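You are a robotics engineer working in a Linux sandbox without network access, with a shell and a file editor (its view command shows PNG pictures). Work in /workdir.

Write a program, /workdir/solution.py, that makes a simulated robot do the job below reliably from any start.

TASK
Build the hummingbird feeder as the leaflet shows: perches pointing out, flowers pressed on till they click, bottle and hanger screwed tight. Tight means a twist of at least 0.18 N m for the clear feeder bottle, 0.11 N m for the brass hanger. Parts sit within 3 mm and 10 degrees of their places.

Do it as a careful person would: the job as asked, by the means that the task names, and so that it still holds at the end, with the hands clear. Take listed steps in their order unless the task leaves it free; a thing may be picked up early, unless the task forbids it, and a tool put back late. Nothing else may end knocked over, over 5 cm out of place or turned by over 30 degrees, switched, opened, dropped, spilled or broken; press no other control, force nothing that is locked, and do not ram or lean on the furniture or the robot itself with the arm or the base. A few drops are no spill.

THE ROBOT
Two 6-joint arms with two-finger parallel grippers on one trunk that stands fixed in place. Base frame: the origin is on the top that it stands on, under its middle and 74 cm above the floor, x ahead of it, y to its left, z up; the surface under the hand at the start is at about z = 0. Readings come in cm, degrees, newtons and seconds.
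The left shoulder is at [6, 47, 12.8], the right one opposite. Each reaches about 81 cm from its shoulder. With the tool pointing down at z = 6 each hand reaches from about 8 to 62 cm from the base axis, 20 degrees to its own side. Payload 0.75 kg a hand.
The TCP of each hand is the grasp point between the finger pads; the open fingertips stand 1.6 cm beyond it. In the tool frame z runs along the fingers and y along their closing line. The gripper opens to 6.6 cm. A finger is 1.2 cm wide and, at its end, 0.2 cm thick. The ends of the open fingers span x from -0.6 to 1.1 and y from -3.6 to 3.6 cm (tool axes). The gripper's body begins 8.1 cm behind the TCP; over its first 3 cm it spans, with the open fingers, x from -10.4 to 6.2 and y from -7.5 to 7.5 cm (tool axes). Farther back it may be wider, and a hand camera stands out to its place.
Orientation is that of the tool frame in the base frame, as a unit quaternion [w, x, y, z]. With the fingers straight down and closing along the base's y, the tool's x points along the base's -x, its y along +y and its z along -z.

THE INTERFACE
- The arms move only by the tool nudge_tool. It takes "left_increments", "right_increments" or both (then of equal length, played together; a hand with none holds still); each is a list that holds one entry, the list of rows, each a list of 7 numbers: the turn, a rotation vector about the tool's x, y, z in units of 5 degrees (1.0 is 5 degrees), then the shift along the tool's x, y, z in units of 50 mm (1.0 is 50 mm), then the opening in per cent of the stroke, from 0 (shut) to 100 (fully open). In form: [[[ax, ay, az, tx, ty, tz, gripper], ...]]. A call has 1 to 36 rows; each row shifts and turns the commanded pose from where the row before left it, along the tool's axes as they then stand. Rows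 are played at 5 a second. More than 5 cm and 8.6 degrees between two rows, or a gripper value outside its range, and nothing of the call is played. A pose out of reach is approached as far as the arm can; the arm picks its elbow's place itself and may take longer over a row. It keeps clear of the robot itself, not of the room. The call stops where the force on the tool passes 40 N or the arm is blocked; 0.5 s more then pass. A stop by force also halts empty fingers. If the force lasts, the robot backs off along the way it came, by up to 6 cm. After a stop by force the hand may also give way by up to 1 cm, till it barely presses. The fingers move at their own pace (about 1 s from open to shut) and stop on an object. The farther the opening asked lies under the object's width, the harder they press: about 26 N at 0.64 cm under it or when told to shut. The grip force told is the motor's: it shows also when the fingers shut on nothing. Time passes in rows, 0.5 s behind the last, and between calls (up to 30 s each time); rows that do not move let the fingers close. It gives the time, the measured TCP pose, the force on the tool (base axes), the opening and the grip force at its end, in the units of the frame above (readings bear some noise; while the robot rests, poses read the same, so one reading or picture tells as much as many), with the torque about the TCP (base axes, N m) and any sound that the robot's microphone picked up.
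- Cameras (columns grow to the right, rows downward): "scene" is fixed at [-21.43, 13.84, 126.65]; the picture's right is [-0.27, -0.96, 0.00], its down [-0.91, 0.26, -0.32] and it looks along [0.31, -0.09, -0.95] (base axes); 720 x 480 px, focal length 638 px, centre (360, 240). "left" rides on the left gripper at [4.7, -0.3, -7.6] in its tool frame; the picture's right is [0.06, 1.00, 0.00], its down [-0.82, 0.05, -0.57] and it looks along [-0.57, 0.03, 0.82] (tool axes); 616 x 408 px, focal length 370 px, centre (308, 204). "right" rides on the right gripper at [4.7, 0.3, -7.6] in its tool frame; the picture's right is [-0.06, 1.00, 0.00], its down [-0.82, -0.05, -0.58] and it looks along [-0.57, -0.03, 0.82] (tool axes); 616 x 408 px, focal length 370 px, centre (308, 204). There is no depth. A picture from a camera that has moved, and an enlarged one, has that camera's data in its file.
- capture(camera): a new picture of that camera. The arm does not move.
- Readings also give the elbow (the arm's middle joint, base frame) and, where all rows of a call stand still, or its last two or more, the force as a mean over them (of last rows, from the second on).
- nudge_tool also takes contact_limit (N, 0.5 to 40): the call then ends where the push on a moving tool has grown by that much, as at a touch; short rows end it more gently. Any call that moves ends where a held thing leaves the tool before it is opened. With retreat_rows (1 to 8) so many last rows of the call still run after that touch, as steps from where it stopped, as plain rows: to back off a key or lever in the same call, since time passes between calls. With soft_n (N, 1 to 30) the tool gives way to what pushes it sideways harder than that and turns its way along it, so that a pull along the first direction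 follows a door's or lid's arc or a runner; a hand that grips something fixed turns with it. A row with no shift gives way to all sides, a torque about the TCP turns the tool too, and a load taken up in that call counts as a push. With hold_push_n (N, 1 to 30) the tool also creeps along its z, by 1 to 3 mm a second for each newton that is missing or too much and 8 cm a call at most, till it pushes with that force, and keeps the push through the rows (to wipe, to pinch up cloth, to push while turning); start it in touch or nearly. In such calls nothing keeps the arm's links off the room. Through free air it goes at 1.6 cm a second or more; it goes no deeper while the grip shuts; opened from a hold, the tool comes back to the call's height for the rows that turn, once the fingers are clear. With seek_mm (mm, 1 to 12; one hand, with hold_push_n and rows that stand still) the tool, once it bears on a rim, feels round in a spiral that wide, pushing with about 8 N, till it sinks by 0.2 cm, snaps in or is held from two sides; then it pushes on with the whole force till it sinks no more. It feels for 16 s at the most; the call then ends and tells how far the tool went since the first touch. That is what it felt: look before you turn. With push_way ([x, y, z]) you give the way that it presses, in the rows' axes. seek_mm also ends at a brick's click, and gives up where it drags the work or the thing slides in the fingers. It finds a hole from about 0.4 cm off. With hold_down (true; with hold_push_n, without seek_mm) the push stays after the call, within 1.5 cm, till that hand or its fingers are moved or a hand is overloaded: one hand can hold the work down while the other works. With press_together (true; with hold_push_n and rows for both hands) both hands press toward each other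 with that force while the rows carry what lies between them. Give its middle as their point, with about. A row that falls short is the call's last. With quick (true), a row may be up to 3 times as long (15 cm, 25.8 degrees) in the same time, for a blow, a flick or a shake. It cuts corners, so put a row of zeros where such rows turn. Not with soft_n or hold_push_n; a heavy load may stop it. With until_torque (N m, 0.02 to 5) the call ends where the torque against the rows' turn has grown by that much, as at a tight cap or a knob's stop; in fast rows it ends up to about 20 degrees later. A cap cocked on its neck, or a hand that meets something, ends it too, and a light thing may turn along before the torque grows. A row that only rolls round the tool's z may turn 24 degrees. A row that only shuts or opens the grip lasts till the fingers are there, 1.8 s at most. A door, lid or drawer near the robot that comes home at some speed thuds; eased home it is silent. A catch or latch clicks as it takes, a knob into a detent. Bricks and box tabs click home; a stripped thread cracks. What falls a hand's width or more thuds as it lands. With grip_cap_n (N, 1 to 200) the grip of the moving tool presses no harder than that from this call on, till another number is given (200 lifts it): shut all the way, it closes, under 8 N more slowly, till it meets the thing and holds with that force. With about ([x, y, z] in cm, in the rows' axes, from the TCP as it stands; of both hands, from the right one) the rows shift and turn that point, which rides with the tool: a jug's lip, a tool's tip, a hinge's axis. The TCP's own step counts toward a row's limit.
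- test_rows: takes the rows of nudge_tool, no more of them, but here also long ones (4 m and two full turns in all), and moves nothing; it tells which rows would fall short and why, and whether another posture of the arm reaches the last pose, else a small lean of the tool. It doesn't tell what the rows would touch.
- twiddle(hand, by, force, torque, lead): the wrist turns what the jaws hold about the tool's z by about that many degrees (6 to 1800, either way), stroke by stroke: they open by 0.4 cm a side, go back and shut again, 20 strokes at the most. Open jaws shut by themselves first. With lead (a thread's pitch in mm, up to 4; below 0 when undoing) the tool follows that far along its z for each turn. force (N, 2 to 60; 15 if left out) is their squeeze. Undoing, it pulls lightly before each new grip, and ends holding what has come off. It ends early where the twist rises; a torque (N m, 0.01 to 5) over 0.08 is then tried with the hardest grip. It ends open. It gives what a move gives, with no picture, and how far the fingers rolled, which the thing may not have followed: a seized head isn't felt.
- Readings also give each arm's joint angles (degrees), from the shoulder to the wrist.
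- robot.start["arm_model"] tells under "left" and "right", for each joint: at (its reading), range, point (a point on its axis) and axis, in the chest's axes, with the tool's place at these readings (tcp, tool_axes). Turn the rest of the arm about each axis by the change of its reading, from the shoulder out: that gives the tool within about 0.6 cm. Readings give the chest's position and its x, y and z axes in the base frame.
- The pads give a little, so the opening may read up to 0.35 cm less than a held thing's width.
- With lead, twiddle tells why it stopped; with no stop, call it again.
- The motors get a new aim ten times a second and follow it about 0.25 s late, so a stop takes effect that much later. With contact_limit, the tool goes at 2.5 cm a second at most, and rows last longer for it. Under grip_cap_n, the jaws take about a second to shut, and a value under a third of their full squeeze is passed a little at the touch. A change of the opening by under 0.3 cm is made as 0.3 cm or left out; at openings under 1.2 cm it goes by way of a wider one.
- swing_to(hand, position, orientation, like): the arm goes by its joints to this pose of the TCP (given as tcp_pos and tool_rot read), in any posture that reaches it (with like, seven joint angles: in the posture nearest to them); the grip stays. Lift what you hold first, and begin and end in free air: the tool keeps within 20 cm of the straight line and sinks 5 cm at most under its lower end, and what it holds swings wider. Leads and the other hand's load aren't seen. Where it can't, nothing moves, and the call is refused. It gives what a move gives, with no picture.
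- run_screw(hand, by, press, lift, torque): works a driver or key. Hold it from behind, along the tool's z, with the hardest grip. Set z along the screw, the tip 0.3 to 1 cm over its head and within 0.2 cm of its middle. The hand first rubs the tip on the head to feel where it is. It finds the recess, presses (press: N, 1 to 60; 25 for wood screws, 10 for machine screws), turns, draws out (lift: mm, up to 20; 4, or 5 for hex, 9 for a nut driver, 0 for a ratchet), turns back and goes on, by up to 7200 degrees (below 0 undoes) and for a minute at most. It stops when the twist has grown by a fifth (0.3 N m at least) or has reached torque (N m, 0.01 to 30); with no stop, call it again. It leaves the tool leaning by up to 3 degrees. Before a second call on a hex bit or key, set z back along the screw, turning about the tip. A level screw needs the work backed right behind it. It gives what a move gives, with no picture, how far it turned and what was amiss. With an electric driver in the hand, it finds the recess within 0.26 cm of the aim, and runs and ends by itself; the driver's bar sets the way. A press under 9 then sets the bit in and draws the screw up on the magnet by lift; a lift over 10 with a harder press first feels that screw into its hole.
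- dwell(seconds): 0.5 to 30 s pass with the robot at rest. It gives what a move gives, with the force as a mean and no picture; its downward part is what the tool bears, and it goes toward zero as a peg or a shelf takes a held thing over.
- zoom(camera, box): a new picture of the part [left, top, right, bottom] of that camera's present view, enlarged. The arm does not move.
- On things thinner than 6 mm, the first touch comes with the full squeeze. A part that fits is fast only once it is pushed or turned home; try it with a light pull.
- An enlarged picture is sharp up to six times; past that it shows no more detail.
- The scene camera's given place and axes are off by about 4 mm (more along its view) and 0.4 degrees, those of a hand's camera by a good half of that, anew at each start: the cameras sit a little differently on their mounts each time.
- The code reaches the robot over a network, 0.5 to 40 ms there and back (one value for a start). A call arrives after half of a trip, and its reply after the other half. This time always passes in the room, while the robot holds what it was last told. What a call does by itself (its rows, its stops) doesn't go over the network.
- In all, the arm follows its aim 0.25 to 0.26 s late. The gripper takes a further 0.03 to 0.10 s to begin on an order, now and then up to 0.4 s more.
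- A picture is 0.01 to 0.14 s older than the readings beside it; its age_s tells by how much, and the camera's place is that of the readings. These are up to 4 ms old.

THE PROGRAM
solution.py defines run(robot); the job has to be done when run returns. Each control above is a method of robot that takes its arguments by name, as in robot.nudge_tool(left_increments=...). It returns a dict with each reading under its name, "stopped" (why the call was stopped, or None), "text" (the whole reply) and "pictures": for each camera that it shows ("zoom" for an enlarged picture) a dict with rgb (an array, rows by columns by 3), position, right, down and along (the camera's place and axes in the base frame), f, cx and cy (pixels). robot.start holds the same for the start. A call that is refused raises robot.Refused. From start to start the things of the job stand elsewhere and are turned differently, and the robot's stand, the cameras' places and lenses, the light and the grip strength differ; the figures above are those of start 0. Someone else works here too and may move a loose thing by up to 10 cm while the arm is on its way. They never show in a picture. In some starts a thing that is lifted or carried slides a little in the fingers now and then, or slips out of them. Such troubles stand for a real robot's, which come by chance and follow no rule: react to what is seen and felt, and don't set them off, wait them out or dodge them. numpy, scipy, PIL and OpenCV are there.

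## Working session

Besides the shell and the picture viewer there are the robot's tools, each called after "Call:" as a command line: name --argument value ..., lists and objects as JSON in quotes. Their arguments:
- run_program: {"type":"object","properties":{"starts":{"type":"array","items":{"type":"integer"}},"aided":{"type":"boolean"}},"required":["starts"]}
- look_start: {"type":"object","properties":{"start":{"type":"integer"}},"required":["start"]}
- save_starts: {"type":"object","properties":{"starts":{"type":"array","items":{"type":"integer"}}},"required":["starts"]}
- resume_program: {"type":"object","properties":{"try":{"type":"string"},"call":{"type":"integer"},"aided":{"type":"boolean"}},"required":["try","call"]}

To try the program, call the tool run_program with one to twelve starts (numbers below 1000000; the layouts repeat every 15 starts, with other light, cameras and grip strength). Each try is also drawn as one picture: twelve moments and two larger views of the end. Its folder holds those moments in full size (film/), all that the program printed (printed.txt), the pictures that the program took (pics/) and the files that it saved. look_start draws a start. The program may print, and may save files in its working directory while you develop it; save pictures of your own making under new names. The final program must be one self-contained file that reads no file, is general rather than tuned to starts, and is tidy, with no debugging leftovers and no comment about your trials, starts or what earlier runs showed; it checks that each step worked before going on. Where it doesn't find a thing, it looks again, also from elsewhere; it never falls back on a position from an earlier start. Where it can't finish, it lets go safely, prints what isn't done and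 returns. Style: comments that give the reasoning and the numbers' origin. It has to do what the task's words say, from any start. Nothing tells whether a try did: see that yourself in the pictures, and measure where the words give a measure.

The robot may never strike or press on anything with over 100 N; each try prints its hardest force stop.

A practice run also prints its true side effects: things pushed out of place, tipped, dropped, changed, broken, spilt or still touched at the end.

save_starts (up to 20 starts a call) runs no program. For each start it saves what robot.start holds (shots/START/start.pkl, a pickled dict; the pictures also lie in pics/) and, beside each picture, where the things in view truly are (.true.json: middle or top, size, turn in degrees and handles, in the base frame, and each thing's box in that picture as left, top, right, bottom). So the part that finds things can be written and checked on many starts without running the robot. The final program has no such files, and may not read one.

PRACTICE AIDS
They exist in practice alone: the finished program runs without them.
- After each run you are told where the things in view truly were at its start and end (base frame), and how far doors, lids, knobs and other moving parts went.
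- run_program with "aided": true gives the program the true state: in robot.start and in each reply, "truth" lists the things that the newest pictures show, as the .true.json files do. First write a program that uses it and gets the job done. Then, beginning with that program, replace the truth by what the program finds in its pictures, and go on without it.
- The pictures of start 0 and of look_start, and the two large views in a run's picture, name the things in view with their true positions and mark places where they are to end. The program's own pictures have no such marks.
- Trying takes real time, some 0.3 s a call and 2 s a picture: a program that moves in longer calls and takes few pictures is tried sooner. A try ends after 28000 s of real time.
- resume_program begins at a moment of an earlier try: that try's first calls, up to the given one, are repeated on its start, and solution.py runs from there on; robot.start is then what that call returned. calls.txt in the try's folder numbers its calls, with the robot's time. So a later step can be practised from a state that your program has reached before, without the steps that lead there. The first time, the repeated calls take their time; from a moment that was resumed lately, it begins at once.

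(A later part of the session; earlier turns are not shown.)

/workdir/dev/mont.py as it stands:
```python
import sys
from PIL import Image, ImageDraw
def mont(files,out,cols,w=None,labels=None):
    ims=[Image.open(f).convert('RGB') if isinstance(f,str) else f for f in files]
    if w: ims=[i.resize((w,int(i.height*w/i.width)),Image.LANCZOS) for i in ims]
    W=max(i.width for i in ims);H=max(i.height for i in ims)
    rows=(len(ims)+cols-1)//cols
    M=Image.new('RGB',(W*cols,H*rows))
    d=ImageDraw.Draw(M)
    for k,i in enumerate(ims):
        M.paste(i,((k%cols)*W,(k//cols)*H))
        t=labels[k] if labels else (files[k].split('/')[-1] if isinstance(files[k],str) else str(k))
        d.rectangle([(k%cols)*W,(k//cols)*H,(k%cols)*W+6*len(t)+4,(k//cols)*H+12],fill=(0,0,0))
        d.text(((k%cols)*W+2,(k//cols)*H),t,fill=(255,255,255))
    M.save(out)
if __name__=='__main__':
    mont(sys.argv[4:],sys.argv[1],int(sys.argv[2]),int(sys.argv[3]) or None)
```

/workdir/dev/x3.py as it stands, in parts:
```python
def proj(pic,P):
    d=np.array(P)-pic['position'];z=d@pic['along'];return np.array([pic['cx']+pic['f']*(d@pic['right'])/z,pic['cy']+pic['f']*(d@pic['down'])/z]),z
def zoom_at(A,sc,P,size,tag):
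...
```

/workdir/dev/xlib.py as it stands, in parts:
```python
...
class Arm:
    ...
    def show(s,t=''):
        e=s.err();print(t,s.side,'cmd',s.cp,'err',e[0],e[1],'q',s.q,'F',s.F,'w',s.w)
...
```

Call:
run_program --starts '[3,8,11,13]' --aided true

```text
start 3: the program ran to its end; ended at 0 s after 7 calls; force stops 0; side effects: none; picture: runs/005_start3/film.png
truly, at the start (base frame, cm): feeder base middle [17.4, 5.7, 2.0], turned -114.0 degrees; green perch middle [21.0, 21.4, 0.8], turned -98.0 degrees; green perch middle [18.1, 29.5, 0.8], turned -88.0 degrees; green perch middle [25.4, 36.8, 0.8], turned -59.0 degrees; green perch middle [31.8, 21.6, 0.8], turned -95.0 degrees; green perch middle [30.2, 28.7, 0.8], turned -86.0 degrees; black gasket middle [3.3, -18.2, 2.0], turned -69.0 degrees; red ant guard cup middle [14.7, -30.7, 1.0], turned -95.0 degrees; yellow flower middle [3.2, 9.0, 0.8], turned -104.0 degrees; yellow flower middle [3.7, 19.7, 0.8], turned -94.0 degrees; yellow flower middle [-0.6, 24.9, 0.8], turned -67.0 degrees; yellow flower middle [11.4, 19.9, 0.8], turned -82.0 degrees; yellow flower middle [10.5, 28.7, 0.8], turned -116.0 degrees; clear feeder bottle middle [20.3, -20.0, 7.1], turned -68.0 degrees; brass hanger middle [6.8, -30.2, 2.1], turned -98.0 degrees; leaflet middle [51.5, -7.1, 13.3], turned -88.0 degrees
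truly, at the end (base frame, cm): feeder base middle [17.4, 5.7, 2.0], turned -114.0 degrees; green perch middle [21.0, 21.4, 0.8], turned -98.0 degrees; green perch middle [18.1, 29.5, 0.8], turned -88.0 degrees; green perch middle [25.4, 36.8, 0.8], turned -59.0 degrees; green perch middle [31.8, 21.6, 0.8], turned -95.0 degrees; green perch middle [30.2, 28.7, 0.8], turned -86.0 degrees; black gasket middle [3.3, -18.2, 2.0], turned -69.0 degrees; red ant guard cup middle [14.7, -30.7, 1.0], turned -95.0 degrees; yellow flower middle [3.2, 9.0, 0.8], turned -104.0 degrees; yellow flower middle [3.7, 19.7, 0.8], turned -94.0 degrees; yellow flower middle [-0.6, 24.9, 0.8], turned -67.0 degrees; yellow flower middle [11.4, 19.9, 0.8], turned -82.0 degrees; yellow flower middle [10.5, 28.7, 0.8], turned -116.0 degrees; clear feeder bottle middle [20.3, -20.0, 7.1], turned -68.0 degrees; brass hanger middle [6.8, -30.2, 2.1], turned -98.0 degrees; leaflet middle [51.5, -7.1, 13.3], turned -88.0 degrees

start 8: the program ran to its end; ended at 0 s after 8 calls; force stops 0; side effects: none; picture: runs/005_start8/film.png
truly, at the start (base frame, cm): feeder base middle [15.5, -2.8, 2.0], turned 87.0 degrees; green perch middle [3.7, -12.3, 0.8], turned 93.0 degrees; green perch middle [11.2, -28.6, 0.8], turned 95.0 degrees; green perch middle [17.5, -38.0, 0.8], turned 105.0 degrees; green perch middle [6.8, -19.7, 0.8], turned 120.0 degrees; green perch middle [4.4, -32.5, 0.8], turned 98.0 degrees; black gasket middle [25.7, 15.6, 2.0], turned 100.0 degrees; red ant guard cup middle [20.9, 31.7, 1.0], turned 105.0 degrees; yellow flower middle [27.8, -15.4, 0.8], turned 81.0 degrees; yellow flower middle [31.4, -25.7, 0.8], turned 87.0 degrees;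 yellow flower middle [32.2, -20.2, 0.8], turned 95.0 degrees; yellow flower middle [17.7, -15.7, 0.8], turned 106.0 degrees; yellow flower middle [19.4, -24.4, 0.8], turned 105.0 degrees; clear feeder bottle middle [14.8, 18.3, 7.1], turned 86.0 degrees; brass hanger middle [27.4, 29.6, 2.1], turned 97.0 degrees; gasket rest middle [25.7, 15.6, 0.9], turned 100.0 degrees
truly, at the end (base frame, cm): feeder base middle [15.5, -2.8, 2.0], turned 87.0 degrees; green perch middle [3.7, -12.3, 0.8], turned 93.0 degrees; green perch middle [11.2, -28.6, 0.8], turned 95.0 degrees; green perch middle [17.5, -38.0, 0.8], turned 105.0 degrees; green perch middle [6.8, -19.7, 0.8], turned 120.0 degrees; green perch middle [4.4, -32.5, 0.8], turned 98.0 degrees; black gasket middle [25.7, 15.6, 2.0], turned 100.0 degrees; red ant guard cup middle [20.9, 31.7, 1.0], turned 105.0 degrees; yellow flower middle [27.8, -15.4, 0.8], turned 81.0 degrees; yellow flower middle [31.4, -25.7, 0.8], turned 87.0 degrees; yellow flower middle [32.2, -20.2, 0.8], turned 95.0 degrees; yellow flower middle [17.7, -15.7, 0.8], turned 106.0 degrees; yellow flower middle [19.4, -24.4, 0.8], turned 105.0 degrees; clear feeder bottle middle [14.8, 18.3, 7.1], turned 86.0 degrees; brass hanger middle [27.4, 29.6, 2.1], turned 97.0 degrees; gasket rest middle [25.7, 15.6, 0.9], turned 100.0 degrees

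start 11: the program ran to its end; ended at 9 s after 16 calls; force stops 0; side effects: none; picture: runs/005_start11/film.png
truly, at the start (base frame, cm): feeder base middle [18.6, 0.6, 2.0], turned -75.0 degrees; green perch middle [15.9, 17.5, 0.8], turned -88.0 degrees; green perch middle [20.4, 23.9, 0.8], turned -87.0 degrees; green perch middle [17.4, 32.2, 0.8], turned -106.0 degrees; green perch middle [24.9, 15.2, 0.8], turned -103.0 degrees; green perch middle [29.8, 31.4, 0.8], turned -114.0 degrees; black gasket middle [6.6, -19.6, 2.0], turned -102.0 degrees; red ant guard cup middle [17.5, -17.7, 1.0], turned -122.0 degrees; yellow flower middle [-0.9, 12.4, 0.8], turned -70.0 degrees; yellow flower middle [2.2, 18.9, 0.8], turned -97.0 degrees; yellow flower middle [3.8, 31.9, 0.8], turned -119.0 degrees; yellow flower middle [8.4, 16.9, 0.8], turned -72.0 degrees; yellow flower middle [6.9, 23.3, 0.8], turned -111.0 degrees; clear feeder bottle middle [26.6, -14.8, 7.1], turned -114.0 degrees; brass hanger middle [-2.5, -29.4, 2.1], turned -107.0 degrees
truly, at the end (base frame, cm): feeder base middle [18.6, 0.6, 2.0], turned -75.0 degrees; green perch middle [15.9, 17.5, 0.8], turned -88.0 degrees; green perch middle [20.4, 23.9, 0.8], turned -87.0 degrees; green perch middle [17.4, 32.2, 0.8], turned -106.0 degrees; green perch middle [24.9, 15.2, 0.8], turned -103.0 degrees; green perch middle [29.8, 31.4, 0.8], turned -114.0 degrees; black gasket middle [6.6, -19.6, 2.0], turned -102.0 degrees; red ant guard cup middle [17.5, -17.7, 1.0], turned -122.0 degrees; yellow flower middle [-0.9, 12.4, 0.8], turned -70.0 degrees; yellow flower middle [2.2, 18.9, 0.8], turned -97.0 degrees; yellow flower middle [3.8, 31.9, 0.8], turned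 -119.0 degrees; yellow flower middle [8.4, 16.9, 0.8], turned -72.0 degrees; yellow flower middle [6.9, 23.3, 0.8], turned -111.0 degrees; clear feeder bottle middle [26.6, -14.8, 7.1], turned -114.0 degrees; brass hanger middle [-2.5, -29.4, 2.1], turned -107.0 degrees; gasket rest middle [6.6, -19.6, 0.9], turned -102.0 degrees

start 13: the program ran to its end; ended at 11 s after 12 calls; force stops 0; side effects: none; picture: runs/005_start13/film.png
truly, at the start (base frame, cm): feeder base middle [14.4, 5.9, 2.0], turned -89.0 degrees; green perch middle [27.1, 17.0, 0.8], turned -89.0 degrees; green perch middle [26.8, 34.3, 0.8], turned -72.0 degrees; clear feeder bottle middle [18.3, -7.9, 7.1], turned -91.0 degrees
truly, at the end (base frame, cm): feeder base middle [14.4, 5.9, 2.0], turned -89.0 degrees; green perch middle [27.1, 17.0, 0.8], turned -89.0 degrees; green perch middle [26.8, 34.3, 0.8], turned -72.0 degrees; clear feeder bottle middle [18.3, -7.9, 7.1], turned -91.0 degrees; gasket rest middle [8.1, -8.1, 0.9], turned -81.0 degrees; leaflet middle [45.4, 3.5, 13.3], turned -100.0 degrees
```

```bash
cd /workdir; ls runs; python3 dev/mont.py dev/m1.png 3 0 $(ls runs/*_start11/pics/*_zoom.png | tail -3) $(ls runs/*_start13/pics/*_zoom.png | tail -3)
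```

```text
002_start0
003_start0
004_start0
005_start11
005_start13
005_start3
005_start8
```

View /workdir/dev/m1.png

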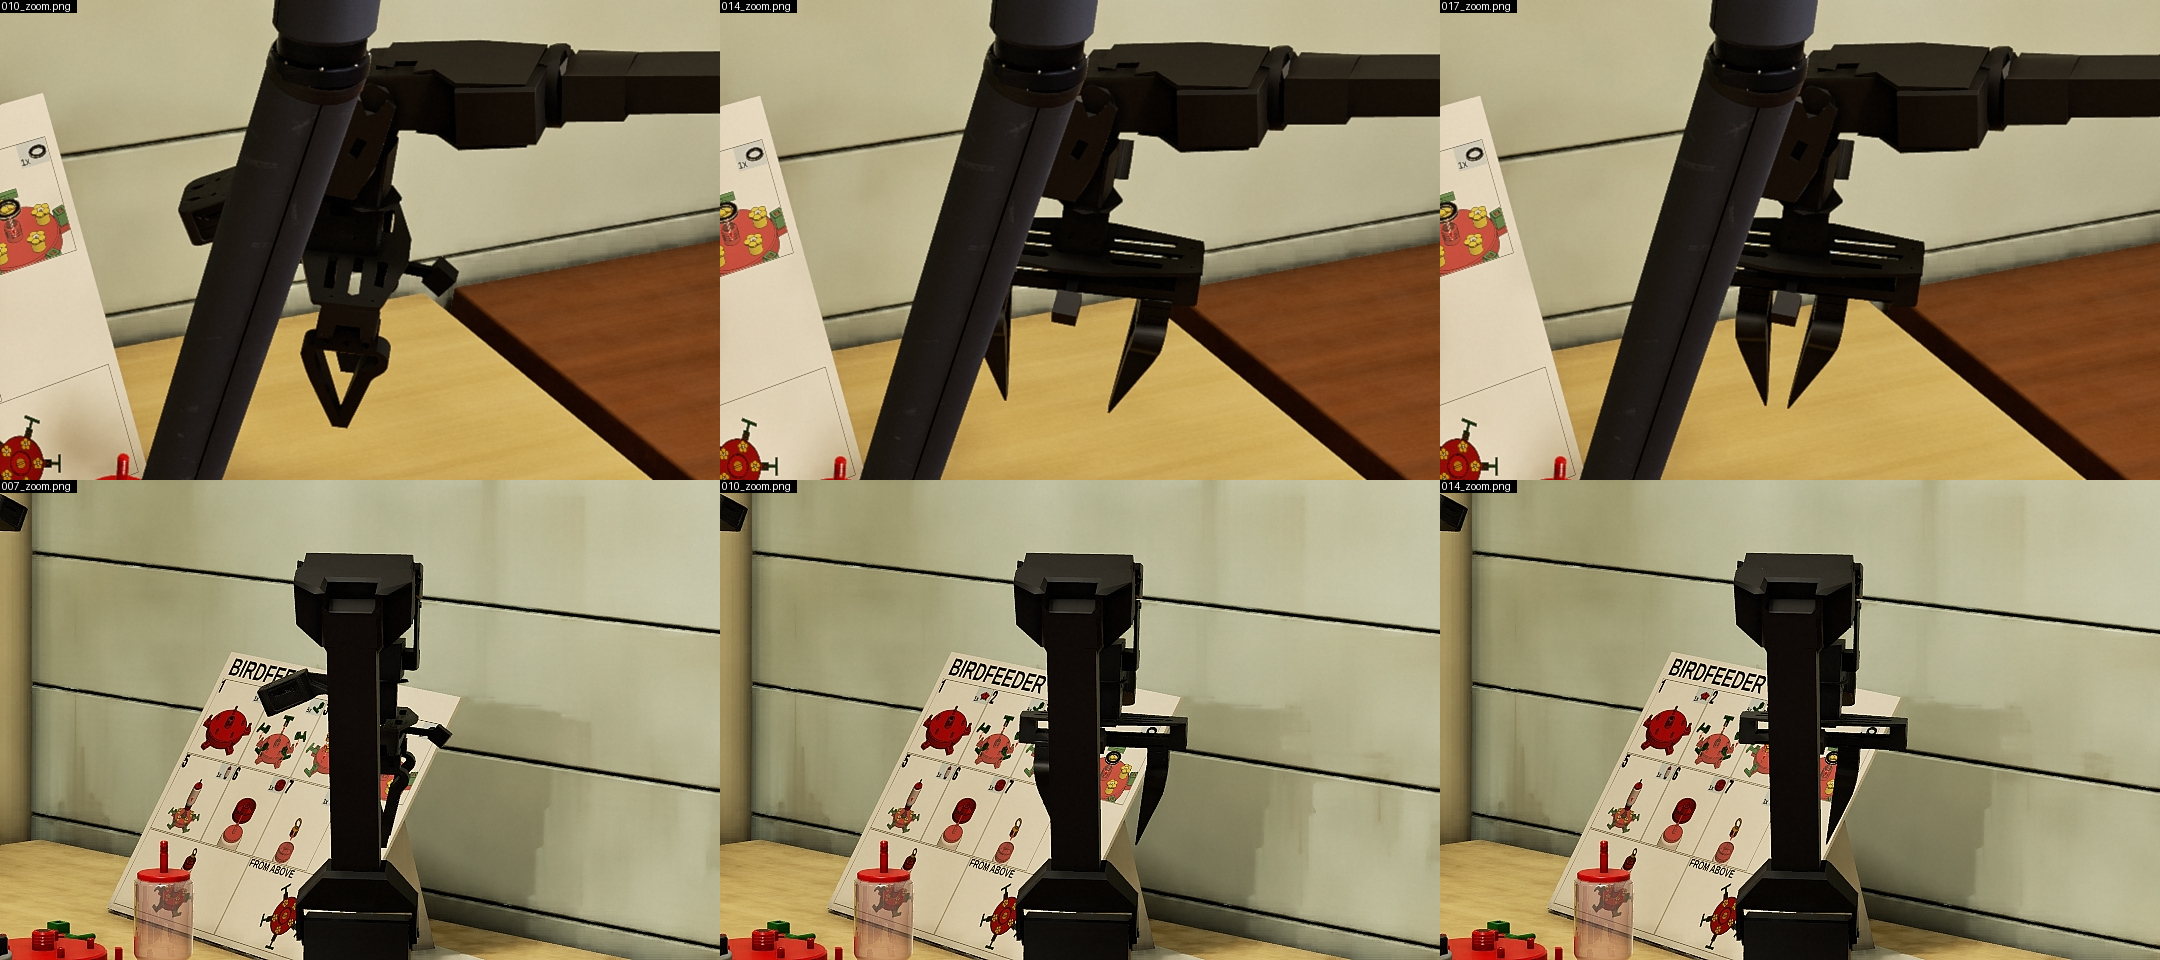

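```bash
cd /workdir; python3 - <<'EOF'
import pickle,sys
sys.path.insert(0,'dev')
from mont import mont
from PIL import Image
ims=[]
def get(run,tag):
    for e in pickle.load(open(f'runs/{run}/log.pkl','rb')):
        if e.get('tag')==tag: return Image.fromarray(e['pic']['rgb'])
ims=[get('005_start11','feeder base'),get('005_start13','feeder base').crop((240,160,480,320)).resize((720,480),Image.BICUBIC),get('005_start11','yellow flower').crop((260,173,460,306)).resize((720,480),Image.BICUBIC),get('005_start11','clear feeder bottle')]
mont(ims,'dev/m1.png',2)
EOF
```

```text
(no output)
```

View /workdir/dev/m1.png

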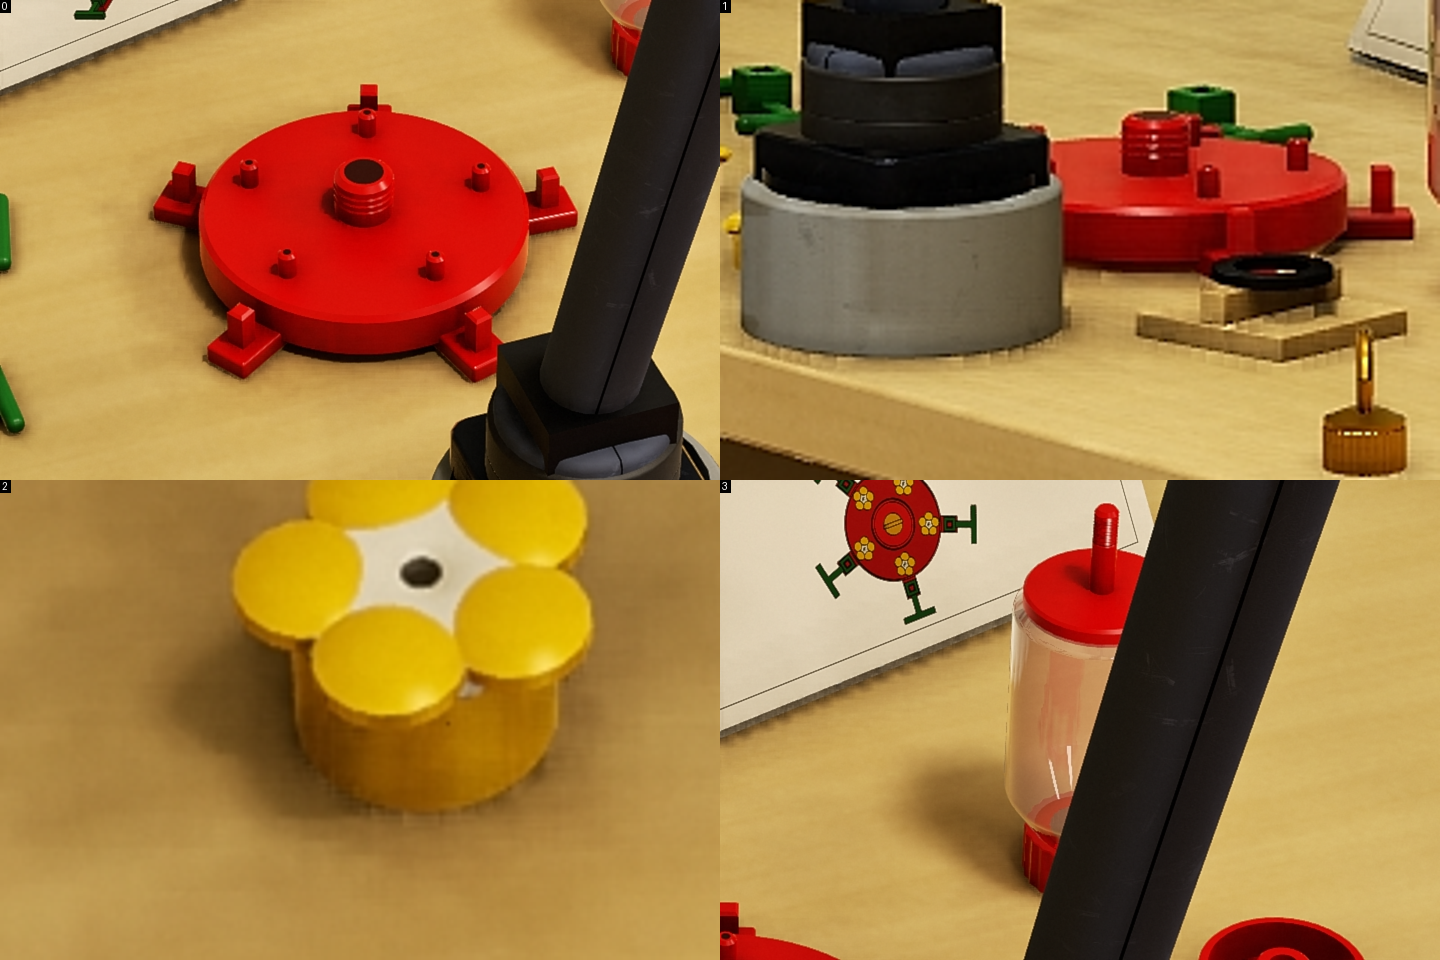

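```bash
cd /workdir
python3 - <<'EOF'
import pickle,numpy as np,cv2
for i in range(15):
    s=pickle.load(open(f'shots/{i}/start.pkl','rb'));out=[]
    for c in ('left','right','scene'):
        p=s['pictures'][c];a=p['rgb'].astype(float)
        hsv=cv2.cvtColor(p['rgb'],cv2.COLOR_RGB2HSV)
        m=(hsv[...,0]>=18)&(hsv[...,0]<32)&(hsv[...,1]>90)&(hsv[...,2]>90)
        w=np.median(a[m],0) if m.sum()>500 else np.ones(3)
        out.append('%s f%.1f %s G/R %.2f B/R %.2f'%(c[0],p['f'],w.astype(int),w[1]/w[0],w[2]/w[0]))
    print(i,' | '.join(out))
EOF
```

```text
0 l f370.4 [165 134  71] G/R 0.81 B/R 0.43 | r f370.4 [204 178 101] G/R 0.87 B/R 0.50 | s f637.8 [195 170  98] G/R 0.87 B/R 0.50
1 l f370.4 [201 171  88] G/R 0.85 B/R 0.44 | r f370.4 [214 184 103] G/R 0.86 B/R 0.48 | s f659.4 [209 175  95] G/R 0.84 B/R 0.45
2 l f370.4 [173 137  71] G/R 0.79 B/R 0.41 | r f370.4 [215 180  98] G/R 0.84 B/R 0.46 | s f659.4 [194 163  90] G/R 0.84 B/R 0.46
3 l f370.4 [142 114  52] G/R 0.80 B/R 0.37 | r f370.4 [210 166  82] G/R 0.79 B/R 0.39 | s f627.0 [175 142  67] G/R 0.81 B/R 0.38
4 l f370.4 [159 125  62] G/R 0.79 B/R 0.39 | r f370.4 [199 150  79] G/R 0.75 B/R 0.40 | s f651.1 [189 146  75] G/R 0.77 B/R 0.40
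5 l f370.4 [175 145  73] G/R 0.83 B/R 0.42 | r f370.4 [175 148  78] G/R 0.85 B/R 0.45 | s f659.4 [195 158  80] G/R 0.81 B/R 0.41
6 l f370.4 [168 136  72] G/R 0.81 B/R 0.43 | r f370.4 [209 165  86] G/R 0.79 B/R 0.41 | s f269.3 [201 166 102] G/R 0.83 B/R 0.51
7 l f370.4 [185 151  86] G/R 0.82 B/R 0.46 | r f370.4 [191 164  97] G/R 0.86 B/R 0.51 | s f292.4 [172 144  86] G/R 0.84 B/R 0.50
8 l f370.4 [1 1 1] G/R 1.00 B/R 1.00 | r f370.4 [215 186 120] G/R 0.87 B/R 0.56 | s f659.4 [214 186 107] G/R 0.87 B/R 0.50
9 l f370.4 [145 120  77] G/R 0.83 B/R 0.53 | r f370.4 [189 154  79] G/R 0.81 B/R 0.42 | s f659.4 [191 152  82] G/R 0.80 B/R 0.43
10 l f370.4 [190 156  83] G/R 0.82 B/R 0.44 | r f370.4 [208 169  89] G/R 0.81 B/R 0.43 | s f285.8 [200 171 108] G/R 0.85 B/R 0.54
11 l f370.4 [251 205 110] G/R 0.82 B/R 0.44 | r f370.4 [210 180  99] G/R 0.86 B/R 0.47 | s f659.4 [200 164  87] G/R 0.82 B/R 0.43
12 l f370.4 [184 147  77] G/R 0.80 B/R 0.42 | r f370.4 [240 196 107] G/R 0.82 B/R 0.45 | s f565.3 [214 176  96] G/R 0.82 B/R 0.45
13 l f370.4 [181 145  75] G/R 0.80 B/R 0.41 | r f370.4 [181 152  80] G/R 0.84 B/R 0.44 | s f659.4 [128 110  67] G/R 0.86 B/R 0.52
14 l f370.4 [198 170  94] G/R 0.86 B/R 0.47 | r f370.4 [190 173 100] G/R 0.91 B/R 0.53 | s f486.2 [207 179 101] G/R 0.86 B/R 0.49
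```

```bash
cd /workdir; mkdir -p src; cat > src/a_geom.py <<'EOF'
import cv2
import numpy as np
from scipy.optimize import least_squares
from scipy.spatial import ConvexHull
from scipy.spatial.transform import Rotation

DEG = np.pi / 180
EX, EY, EZ = np.eye(3)


# ----------------------------------------------------------------------------
# Poses: 4 x 4 matrices, lengths in cm, angles in radians unless marked.
# ----------------------------------------------------------------------------

def rot(vector):
    return cv2.Rodrigues(np.asarray(vector, float))[0]


def rotvec(matrix):
    return Rotation.from_matrix(matrix).as_rotvec()


def pose(position=(0, 0, 0), axes=None):
    out = np.eye(4)
    out[:3, 3] = position
    if axes is not None:
        out[:3, :3] = axes
    return out


def upright(x, y, z=0.0, yaw=0.0):
    return pose((x, y, z), rot((0, 0, yaw)))


def inv(frame):
    return pose(-frame[:3, :3].T @ frame[:3, 3], frame[:3, :3].T)


def apply(frame, points):
    return np.asarray(points) @ frame[:3, :3].T + frame[:3, 3]


def step(change):
    """The pose for a small change (shift, turn); offset() is its inverse."""
    return pose(change[:3], rot(change[3:]))


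def offset(start, end):
    change = inv(start) @ end
    return np.r_[change[:3, 3], rotvec(change[:3, :3])]


def yaw_of(frame):
    return np.arctan2(frame[1, 0], frame[0, 0])


def tilt_of(frame):
    return np.arccos(np.clip(frame[2, 2], -1, 1))


def wrap(angle, period=2 * np.pi):
    return (angle + period / 2) % period - period / 2


def heading(angle):
    return np.array([np.cos(angle), np.sin(angle), 0.0])


def norm(vector):
    return np.linalg.norm(vector, axis=-1)


def skew(v):
    return np.array([[0, -v[2], v[1]], [v[2], 0, -v[0]], [-v[1], v[0], 0]])
EOF
cat > src/b_vision.py <<'EOF'


# ----------------------------------------------------------------------------
# Seeing: a part is a set of convex solids whose edges are fitted to a picture.
# ----------------------------------------------------------------------------

NOTHING, RED, GREEN, YELLOW, DARK, WHITE, BRASS, CLEAR, HOLE = range(9)


class Solid:
    """The convex hull of some points. With creases, its inner edges count too."""

    def __init__(self, points, colour, creases=False, edges=True):
        self.points, self.colour = np.asarray(points, float), colour
        hull = ConvexHull(self.points)
        _, first, face = np.unique(hull.equations.round(4) + 0.0, axis=0,
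                                   return_index=True, return_inverse=True)
        self.planes, face = hull.equations[first], face.ravel()
        self.edges = np.array([
            [*np.delete(corners, k), face[i], face[j]]
            for i, corners in enumerate(hull.simplices) if edges
            for k, j in enumerate(hull.neighbors[i]) if j > i and face[i] != face[j]],
            int).reshape(-1, 4)
        normals = self.planes[self.edges[:, 2:], :3]
        self.sharp = creases & ((normals[:, 0] * normals[:, 1]).sum(1) < 0.5)
        self.middle = self.points.mean(0)
        self.radius = norm(self.points - self.middle).max()

    def entry(self, eye, rays):
        """At what multiple of each ray from the eye it enters the solid (inf: never)."""
        out = np.full(len(rays), np.inf)
        near = norm(np.cross(rays, self.middle - eye)) < self.radius * norm(rays)
        if near.any():
            slope = rays[near] @ self.planes[:, :3].T
            slope[slope == 0] = 1e-12
            reach = -(self.planes[:, :3] @ eye + self.planes[:, 3]) / slope
            enter = np.where(slope < 0, reach, 0).max(1)
            leave = np.where(slope > 0, reach, np.inf).min(1)
            out[near] = np.where(enter < leave, enter, np.inf)
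        return out


def block(xs, ys, zs, frame=np.eye(4)):
    return apply(frame, [(x, y, z) for x in xs for y in ys for z in zs])


def lathe(profile, sides=24, frame=np.eye(4)):
    """The points of a turned shape, from its (radius, height) profile."""
    turn = np.arange(sides) * 2 * np.pi / sides
    return apply(frame, np.vstack([np.c_[r * np.cos(turn), r * np.sin(turn), np.full(sides, z)]
                                   for r, z in profile]))


def cast(bodies, rays):
    """Depth multiple and colour of what rays from the camera meet first among (solids, pose)."""
    depth, colour = np.full(len(rays), np.inf), np.full(len(rays), NOTHING)
    for solids, frame in bodies:
        eye, local = inv(frame)[:3, 3], rays @ frame[:3, :3]
        for solid in solids:
            entry = solid.entry(eye, local)
            colour[entry < depth] = solid.colour
            depth = np.minimum(depth, entry)
    return depth, colour


def ramp(value, low, high):
    return np.clip((value - low) / (high - low), 0, 1)


def likeness(rgb, colour):
    """How much white-balanced pixels look like a colour, from 0 to 1.

    Ratios are used, so that shade matters little. After balancing, the wooden
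    top has green / red = 0.83 and blue / red = 0.45; in deep shade 0.7 and 0.3.
    """
    r, g, b = np.moveaxis(rgb + 2.0, -1, 0)
    top = np.maximum(r, g)
    if colour == RED:  # a sheen makes it pink, but green and blue stay alike
        return ramp((r - g) / (np.abs(g - b) + 0.12 * r + 6), 0.9, 1.7) * ramp(r, 22, 36)
    if colour == GREEN:
        return ramp(g / r, 1.08, 1.4) * ramp(g / b, 1.1, 1.4) * ramp(g, 10, 20)
    if colour in (YELLOW, BRASS):
        return ramp(b / r, 0.3, 0.2) * ramp(g / r, 0.33, 0.48) * ramp(g / r, 1.1, 1.0) * ramp(r, 45, 75)
    if colour == DARK:
        return ramp(top, 75, 45)
    if colour == HOLE:
        return ramp(top, 190, 110)
    if colour == WHITE:
        return ramp(b / top, 0.58, 0.72) * ramp(g / r, 0.75, 0.85) * ramp(top, 70, 110)
    return np.ones_like(r)


class View:
    """One picture, with its pinhole model and the camera pose that came with it."""

    def __init__(self, picture, gain=1.0):
        self.rgb = picture["rgb"].astype(np.float32) * np.float32(gain)
        self.height, self.width = self.rgb.shape[:2]
        self.f, self.centre = picture["f"], np.array([picture["cx"], picture["cy"]]) - 0.5
        axes = np.column_stack([picture["right"], picture["down"], picture["along"]])
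        self.told = pose(picture["position"], Rotation.from_matrix(axes).as_matrix())

    def project(self, points):
        return self.centre + self.f * points[..., :2] / np.maximum(points[..., 2:], 1e-3)

    def rays(self, pixels):
        pixels = np.asarray(pixels, float)
        return np.concatenate([(pixels - self.centre) / self.f, np.ones_like(pixels[..., :1])], -1)

    def inside(self, pixels, margin=0):
        return ((pixels >= margin) & (pixels <= [self.width - 1 - margin, self.height - 1 - margin])).all(-1)

    def sample(self, pixels):
        flat = pixels.reshape(len(pixels), -1, 2).astype(np.float32)
        return cv2.remap(self.rgb, flat[..., 0], flat[..., 1], cv2.INTER_LINEAR,
                         borderMode=cv2.BORDER_REPLICATE).reshape(*pixels.shape[:-1], 3)


class Outline:
    """Points on those edges of a posed part that a view ought to show."""

    def __init__(self, view, solids, frame, others=(), spacing=4.0):
        eye = inv(frame)[:3, 3]
        ends, sides, inner, colour, source = [], [], [], [], []
        for index, solid in enumerate(solids):
            facing = (solid.planes[:, :3] @ eye + solid.planes[:, 3] > 0)[solid.edges[:, 2:]]
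            crease = facing.all(1) & solid.sharp
            shown = crease | (facing.sum(1) == 1)
            ends.append(solid.points[solid.edges[shown, :2]])
            inner.append(crease[shown])
            sides.append(np.tile(solid.middle, (shown.sum(), 1)))
            colour.append(np.full(shown.sum(), solid.colour))
            source.append(np.c_[np.full(shown.sum(), index), solid.edges[shown, :2]])
        ends, sides, inner, colour, source = map(np.concatenate, (ends, sides, inner, colour, source))
        seen = apply(frame, ends)
        run = np.diff(view.project(seen), axis=1)[:, 0]
        length = norm(run) * (seen[..., 2].min(1) > 1.0)
        count = np.minimum(np.ceil(length / spacing), 150).astype(int)
        edge = np.repeat(np.arange(len(ends)), count)
        part = (np.arange(len(edge)) - (np.cumsum(count) - count)[edge] + 0.5) / count[edge]
        points = ends[edge, 0] + part[:, None] * (ends[edge, 1] - ends[edge, 0])
        seen = apply(frame, points)
        pixels = view.project(seen)
        normals = run[edge] @ np.array([[0.0, 1.0], [-1.0, 0.0]]) / length[edge, None]
        normals *= np.sign(((pixels - view.project(apply(frame, sides[edge]))) * normals).sum(1) + 1e-9)[:, None]

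        # An edge counts if the rays just beside it get as far as it does, and
        # if it is more than a seam where one solid runs into its neighbour.
        keep = np.flatnonzero(view.inside(pixels, 3))
        bodies = [(solids, frame), *others]
        depth, behind = cast(bodies, view.rays(pixels[keep] + 0.6 * normals[keep]))
        gap = depth - seen[keep, 2]
        differs = behind != colour[edge[keep]]
        good = np.where(inner[edge[keep]], gap > -0.12, gap > np.where(differs, -0.12, 0.25))
        if others:
            for side in (-2.5, 2.5):
                depth = cast(others, view.rays(pixels[keep] + side * normals[keep]))[0]
                good &= depth > seen[keep, 2]
        keep, edge = keep[good], edge[keep[good]]
        self.points, self.pixels, self.normals = points[keep], pixels[keep], normals[keep]
        self.colour, self.faint = colour[edge], inner[edge] | ~differs[good]
        self.weight = np.minimum(length[edge] / count[edge] / spacing, 1) * np.where(self.faint, 0.35, 1)
        self.source, self.part = source[edge], part[keep]

    def match(self, view, reach):
        """How far along its normal (px) the picture shows each point's edge, and how surely."""
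        if not len(self.points):
            return np.zeros(0), np.zeros(0)
        half, pad = int(2 * reach), 5  # in steps of half a pixel
        along = np.arange(-half - pad, half + pad + 1) / 2
        line = self.pixels[:, None] + along[:, None] * self.normals[:, None]
        beside = self.normals[:, None, ::-1] * (1, -1)
        rgb = (view.sample(line - beside) + view.sample(line) + view.sample(line + beside)) / 3
        slope = norm(rgb[:, 2:] - rgb[:, :-2])[:, pad - 2:2 - pad]
        peak = (slope[:, 1:-1] >= slope[:, :-2]) & (slope[:, 1:-1] > slope[:, 2:])
        before, after = rgb[:, pad - 4:-pad - 4], rgb[:, pad + 4:4 - pad]
        score = np.zeros(peak.shape)
        for colour in np.unique(self.colour):
            rows = self.colour == colour
            within, beyond = likeness(before[rows], colour), likeness(after[rows], colour)
            if colour == HOLE:
                border = ramp(after[rows].max(-1) / (before[rows].max(-1) + 5), 1.1, 1.5)
            else:
                border = np.where(self.faint[rows, None], beyond, 1 - beyond * (colour != CLEAR))
            score[rows] = within * border
        strength = slope[:, 1:-1] / (slope[:, 1:-1] + 6 + 0.04 * (before + after).max(-1))
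        score *= peak * strength * view.inside(line[:, pad:-pad], 1)
        best = (score * np.exp(-0.5 * (along[pad:-pad] / (0.8 * reach)) ** 2)).argmax(1)
        rows = np.arange(len(best))
        a, b, c = (slope[rows, best + k] for k in range(3))
        shift = along[pad + best] + 0.25 * np.clip((a - c) / np.minimum(a - 2 * b + c, -1e-6), -1, 1)
        return shift, ramp(score[rows, best], 0.12, 0.45)

    def jacobian(self, view, frame):
        """Pixels along the normals for a small change of the part's pose, in its own axes."""
        seen = apply(frame, self.points)
        pull = np.c_[self.normals, -(self.normals * seen[:, :2]).sum(1) / seen[:, 2]]
        pull = (pull * view.f / seen[:, 2:]) @ frame[:3, :3]
        return np.c_[pull, np.cross(self.points, pull)]


class Fit:
    """A part's pose in a view: starts at a guess that is good to the given spread.

    The spread is a covariance, or six deviations, in the part's own axes.
    quality is the share of its strong edges that the picture shows in place;
    info is the inverse covariance that the picture alone gives.
    """

    # Neighbouring edge points err together, so each counts as one of 1.5 px.
    NOISE = 1.5

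    def __init__(self, view, solids, guess, spread, others=(), reaches=(12, 8, 5, 3, 2.5), start=None):
        spread = np.asarray(spread, float)
        prior = np.linalg.inv(spread if spread.ndim == 2 else np.diag(spread ** 2))
        self.frame = guess if start is None else start
        self.info, self.quality, self.support = np.zeros((6, 6)), 0.0, 0.0
        for reach in reaches:
            outline = Outline(view, solids, self.frame, others, 4.0 if reach < 6 else 6.0)
            if outline.weight.sum() < 4:
                self.quality = self.support = 0.0
                return
            shift, sure = outline.match(view, reach)
            jacobian, drift = outline.jacobian(view, self.frame), offset(guess, self.frame)
            change = np.zeros(6)
            for scale in np.array([1, 0.6, 0.4, 0.28, 0.22, 0.22]) * reach:
                miss = shift - jacobian @ change
                weight = outline.weight * sure / (1 + (miss / scale) ** 2) ** 2 / self.NOISE ** 2
                self.info = jacobian.T @ (weight[:, None] * jacobian)
                change = np.linalg.solve(self.info + prior, jacobian.T @ (weight * shift) - prior @ drift)
            self.frame = self.frame @ step(change)
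        strong = outline.weight * np.where(outline.faint, 0.3, 1)
        self.support = float((strong * sure * (np.abs(shift - jacobian @ change) < 1.2)).sum())
        self.quality = self.support / strong.sum()
        self.covariance = np.linalg.inv(self.info + prior)
EOF
cat > dev/vlib.py <<'EOF'
import pickle,sys,glob
sys.path.insert(0,'/workdir/dev')
from mont import mont
from PIL import Image
def load(*names,g=None):
    for n in names:
        f=glob.glob(f'/workdir/src/{n}*.py')[0]; exec(compile(open(f).read(),f,'exec'),g)
    g['np'].set_printoptions(precision=2,suppress=True,linewidth=170)
def overlay(g,view,solids,frame,others=(),scale=2,crop=True,pad=25,img=None,size=None):
    cv2=g['cv2'];np=g['np']
    o=g['Outline'](view,solids,frame,others,3.0);sh,su=o.match(view,2.5)
    im=np.clip(view.rgb,0,255).astype(np.uint8)
    x0=y0=0
    if crop and len(o.pixels):
        x0,y0=np.maximum(o.pixels.min(0)-pad,0).astype(int);x1,y1=(o.pixels.max(0)+pad).astype(int);im=im[y0:y1,x0:x1]
    if size: scale=min(size[0]/im.shape[1],size[1]/im.shape[0])
    im=cv2.resize(im,None,fx=scale,fy=scale,interpolation=cv2.INTER_CUBIC) if img is None else np.array(img)
    for p,s,u,f in zip(o.pixels,sh,su,o.faint):
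        q=((p-[x0,y0]+.5)*scale-.5)*16
        col=((0,255,255) if not f else (80,140,255)) if u>.3 and abs(s)<1.2 else (255,255,255) if not f else (255,0,255)
        cv2.circle(im,(int(q[0]),int(q[1])),14,col,-1,cv2.LINE_AA,4)
    return Image.fromarray(im)
def log(run): return pickle.load(open(glob.glob(f'/workdir/runs/{run}*/log.pkl')[0],'rb'))
EOF
cat > dev/geofit.py <<'EOF'
from vlib import *
load('a','b',g=globals())
def geofit(make,par,free,items,iters=(10,6,4,3,2.5,2.5)):
    """make(par)->[(points,colour,creases)]; items=[(view,guess,spread)]"""
    par=dict(par);frames=[it[1] for it in items]
    for reach in iters:
        raw=make(par);solids=[Solid(*r) for r in raw]
        n=len(free);N=n+6*len(items);H=np.zeros((N,N));b=np.zeros(N);H[:n,:n]+=np.eye(n)/.1**2
        dpts=[]
        for k in free:
            p2=dict(par);p2[k]+=1e-3;dpts.append([(np.array(r2[0])-np.array(r[0]))/1e-3 for r2,r in zip(make(p2),raw)])
        for i,(v,g,sp) in enumerate(items):
            f=Fit(v,solids,g,sp,reaches=(reach*2,reach*1.4,reach) if reach<10 else (30,22,16,12,10),start=frames[i]);frames[i]=f.frame
            o=Outline(v,solids,f.frame);sh,su=o.match(v,reach);J=o.jacobian(v,f.frame)
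            G=np.array([[ (d[s][a]*(1-t)+d[s][c]*t)@J[m,:3] for d in dpts] for m,((s,a,c),t) in enumerate(zip(o.source,o.part))])
            w=o.weight*su/(1+(sh/(.5*reach))**2)**2/1.5**2
            A=np.zeros((len(sh),N));A[:,:n]=G;A[:,n+6*i:n+6*i+6]=J
            H+=A.T@(w[:,None]*A);b+=A.T@(w*sh)
            P=np.diag(1/np.array(sp)**2);sl=slice(n+6*i,n+6*i+6);H[sl,sl]+=P;b[sl]-=P@offset(g,f.frame)
            if reach==iters[-1]: print('%.2f'%f.quality,end=' ')
        x=np.linalg.solve(H,b)
        for k,d in zip(free,x): par[k]+=d
        frames=[f@step(x[n+6*i:n+6*i+6]) for i,f in enumerate(frames)]
    sd=np.sqrt(np.diag(np.linalg.inv(H)))
    print();print({k:'%.3f(%.3f)'%(par[k],s) for k,s in zip(free,sd)})
    return par,frames,[Solid(*r) for r in make(par)]
def scene_items(name,runs=('005_start3','005_start8','005_start11','005_start13'),dx=0,z=0):
    out=[]
    for r in runs:
        for e in log(r):
            if e.get('tag')==name:
                v=View(e['pic']);t=e['thing'];W=upright(*t['centre'][:2],z,t['yaw']*DEG)@pose((dx,0,0))
                out.append((v,inv(v.told)@W,[.5,.5,.4,.4*DEG,.4*DEG,2*DEG]))
    return out
def coarse(items,colour,make,par):
    # shift the guess so that the silhouettes overlap
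    out=[]
    for v,g,sp in items:
        m=np.zeros(v.rgb.shape[:2],np.float32)
        for r in make(par):
            cv2.fillConvexPoly(m,cv2.convexHull(v.project(apply(g,r[0])).astype(np.int32)),1)
        L=likeness(v.rgb,colour).astype(np.float32)-.3
        R=100;Lp=cv2.copyMakeBorder(L,R,R,R,R,cv2.BORDER_CONSTANT,value=0)
        c=cv2.matchTemplate(Lp,m,cv2.TM_CCORR);y,x=np.unravel_index(c.argmax(),c.shape)
        g=g.copy();g[:2,3]+=np.array([x-R,y-R])*g[2,3]/v.f
        out.append((v,g,sp))
    return out
def hand_items(run,tag,W,sp=[1,1,1,4*DEG,4*DEG,4*DEG],sel=None):
    es=[e for e in log(run) if e.get('tag')==tag]
    if sel is not None: es=[es[i] for i in sel]
    return [(v,inv(v.told)@W,sp) for v in (View(e['pic']) for e in es)]
EOF
cat > dev/g1.py <<'EOF'
from geofit import *
def make(p):
    S=[(lathe([(p['R0'],p['z0']),(p['R'],p['z1']),(p['R'],p['z2']),(p['Rt'],p['zt'])],72),RED,False),
       (lathe([(p['Rn'],p['zt']),(p['Rn'],p['zn']-p['cn']),(p['Rn']-p['cn'],p['zn'])]),RED,False),
       (lathe([(p['Rh'],p['zn']),(p['Rh'],p['zn']+.01)]),HOLE,False)]
    for k in range(5):
        F=upright(0,0,0,k*72*DEG)
        S+=[(block((5.9,p['tr']),(-p['tw'],p['tw']),(p['t0'],p['t1']),F),RED,False),
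            (block((p['pr']-p['pw'],p['pr']+p['pw']),(-p['pw'],p['pw']),(p['t1'],p['p1']),F),RED,True),
            (lathe([(p['Ri'],p['zt']),(p['Ri'],p['zi']-p['ci']),(p['Ri']-p['ci'],p['zi'])],16,F@pose((p['ir'],0,0))),RED,False),
            (lathe([(p['Rj'],p['zi']),(p['Rj'],p['zi']+.01)],12,F@pose((p['ir'],0,0))),HOLE,False)]
    return S
par=dict(R0=6.0,z0=.35,R=6.2,z1=.55,z2=2.2,Rt=6.0,zt=2.4,Rn=1.1,zn=4.0,cn=.15,Rh=.72,tr=8.15,tw=.9,t0=.3,t1=1.0,pr=7.2,pw=.33,p1=2.3,Ri=.36,zi=3.3,ci=.12,ir=4.4,Rj=.15)
items=coarse(scene_items('feeder base'),RED,make,par)+coarse(hand_items('003','base',upright(17.6,4.3,0,-81*DEG),sel=[0,1]),RED,make,par)
par,fr,S=geofit(make,par,[k for k in par if k not in('zn',)],items,(10,6,4,4,3,3,2.5,2.5))
for (v,g,_),f in zip(items,fr): print((v.told@f)[:3,3],rotvec((v.told@f)[:3,:3])/DEG)
mont([overlay(globals(),items[i][0],S,fr[i],size=(760,560)) for i in (1,2,3,4)],'m1.png',2)
EOF
cd dev; time python3 g1.py
```

```text
0.39 0.51 0.90 0.20 0.93 0.45 0.37 0.49 0.91 0.19 0.93 0.45 
{'R0': '5.781(0.065)', 'z0': '0.090(0.057)', 'R': '6.210(0.013)', 'z1': '0.485(0.020)', 'z2': '1.968(0.021)', 'Rt': '5.922(0.060)', 'zt': '2.272(0.054)', 'Rn': '1.127(0.016)', 'cn': '0.451(0.049)', 'Rh': '0.741(0.006)', 'tr': '8.273(0.018)', 'tw': '0.857(0.011)', 't0': '0.055(0.022)', 't1': '0.740(0.024)', 'pr': '7.311(0.017)', 'pw': '0.349(0.005)', 'p1': '2.200(0.018)', 'Ri': '0.326(0.016)', 'zi': '3.205(0.021)', 'ci': '0.214(0.046)', 'ir': '4.609(0.015)', 'Rj': '0.140(0.011)'}
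[18.46  5.64 -0.45] [  -0.04    0.03 -117.6 ]
[15.56 -2.27  0.65] [ 0.13 -0.02 77.54]
[19.17  0.32  0.88] [ -0.09  -0.28 -93.01]
[17.17  3.97  1.97] [  0.01   0.02 -89.11]
[18.35  5.61 -0.1 ] [  0.54   2.82 -97.98]
[18.47  5.39 -0.15] [  0.78   2.6  -91.97]
real	0m8.399s
user	0m12.710s
sys	0m0.306s
```

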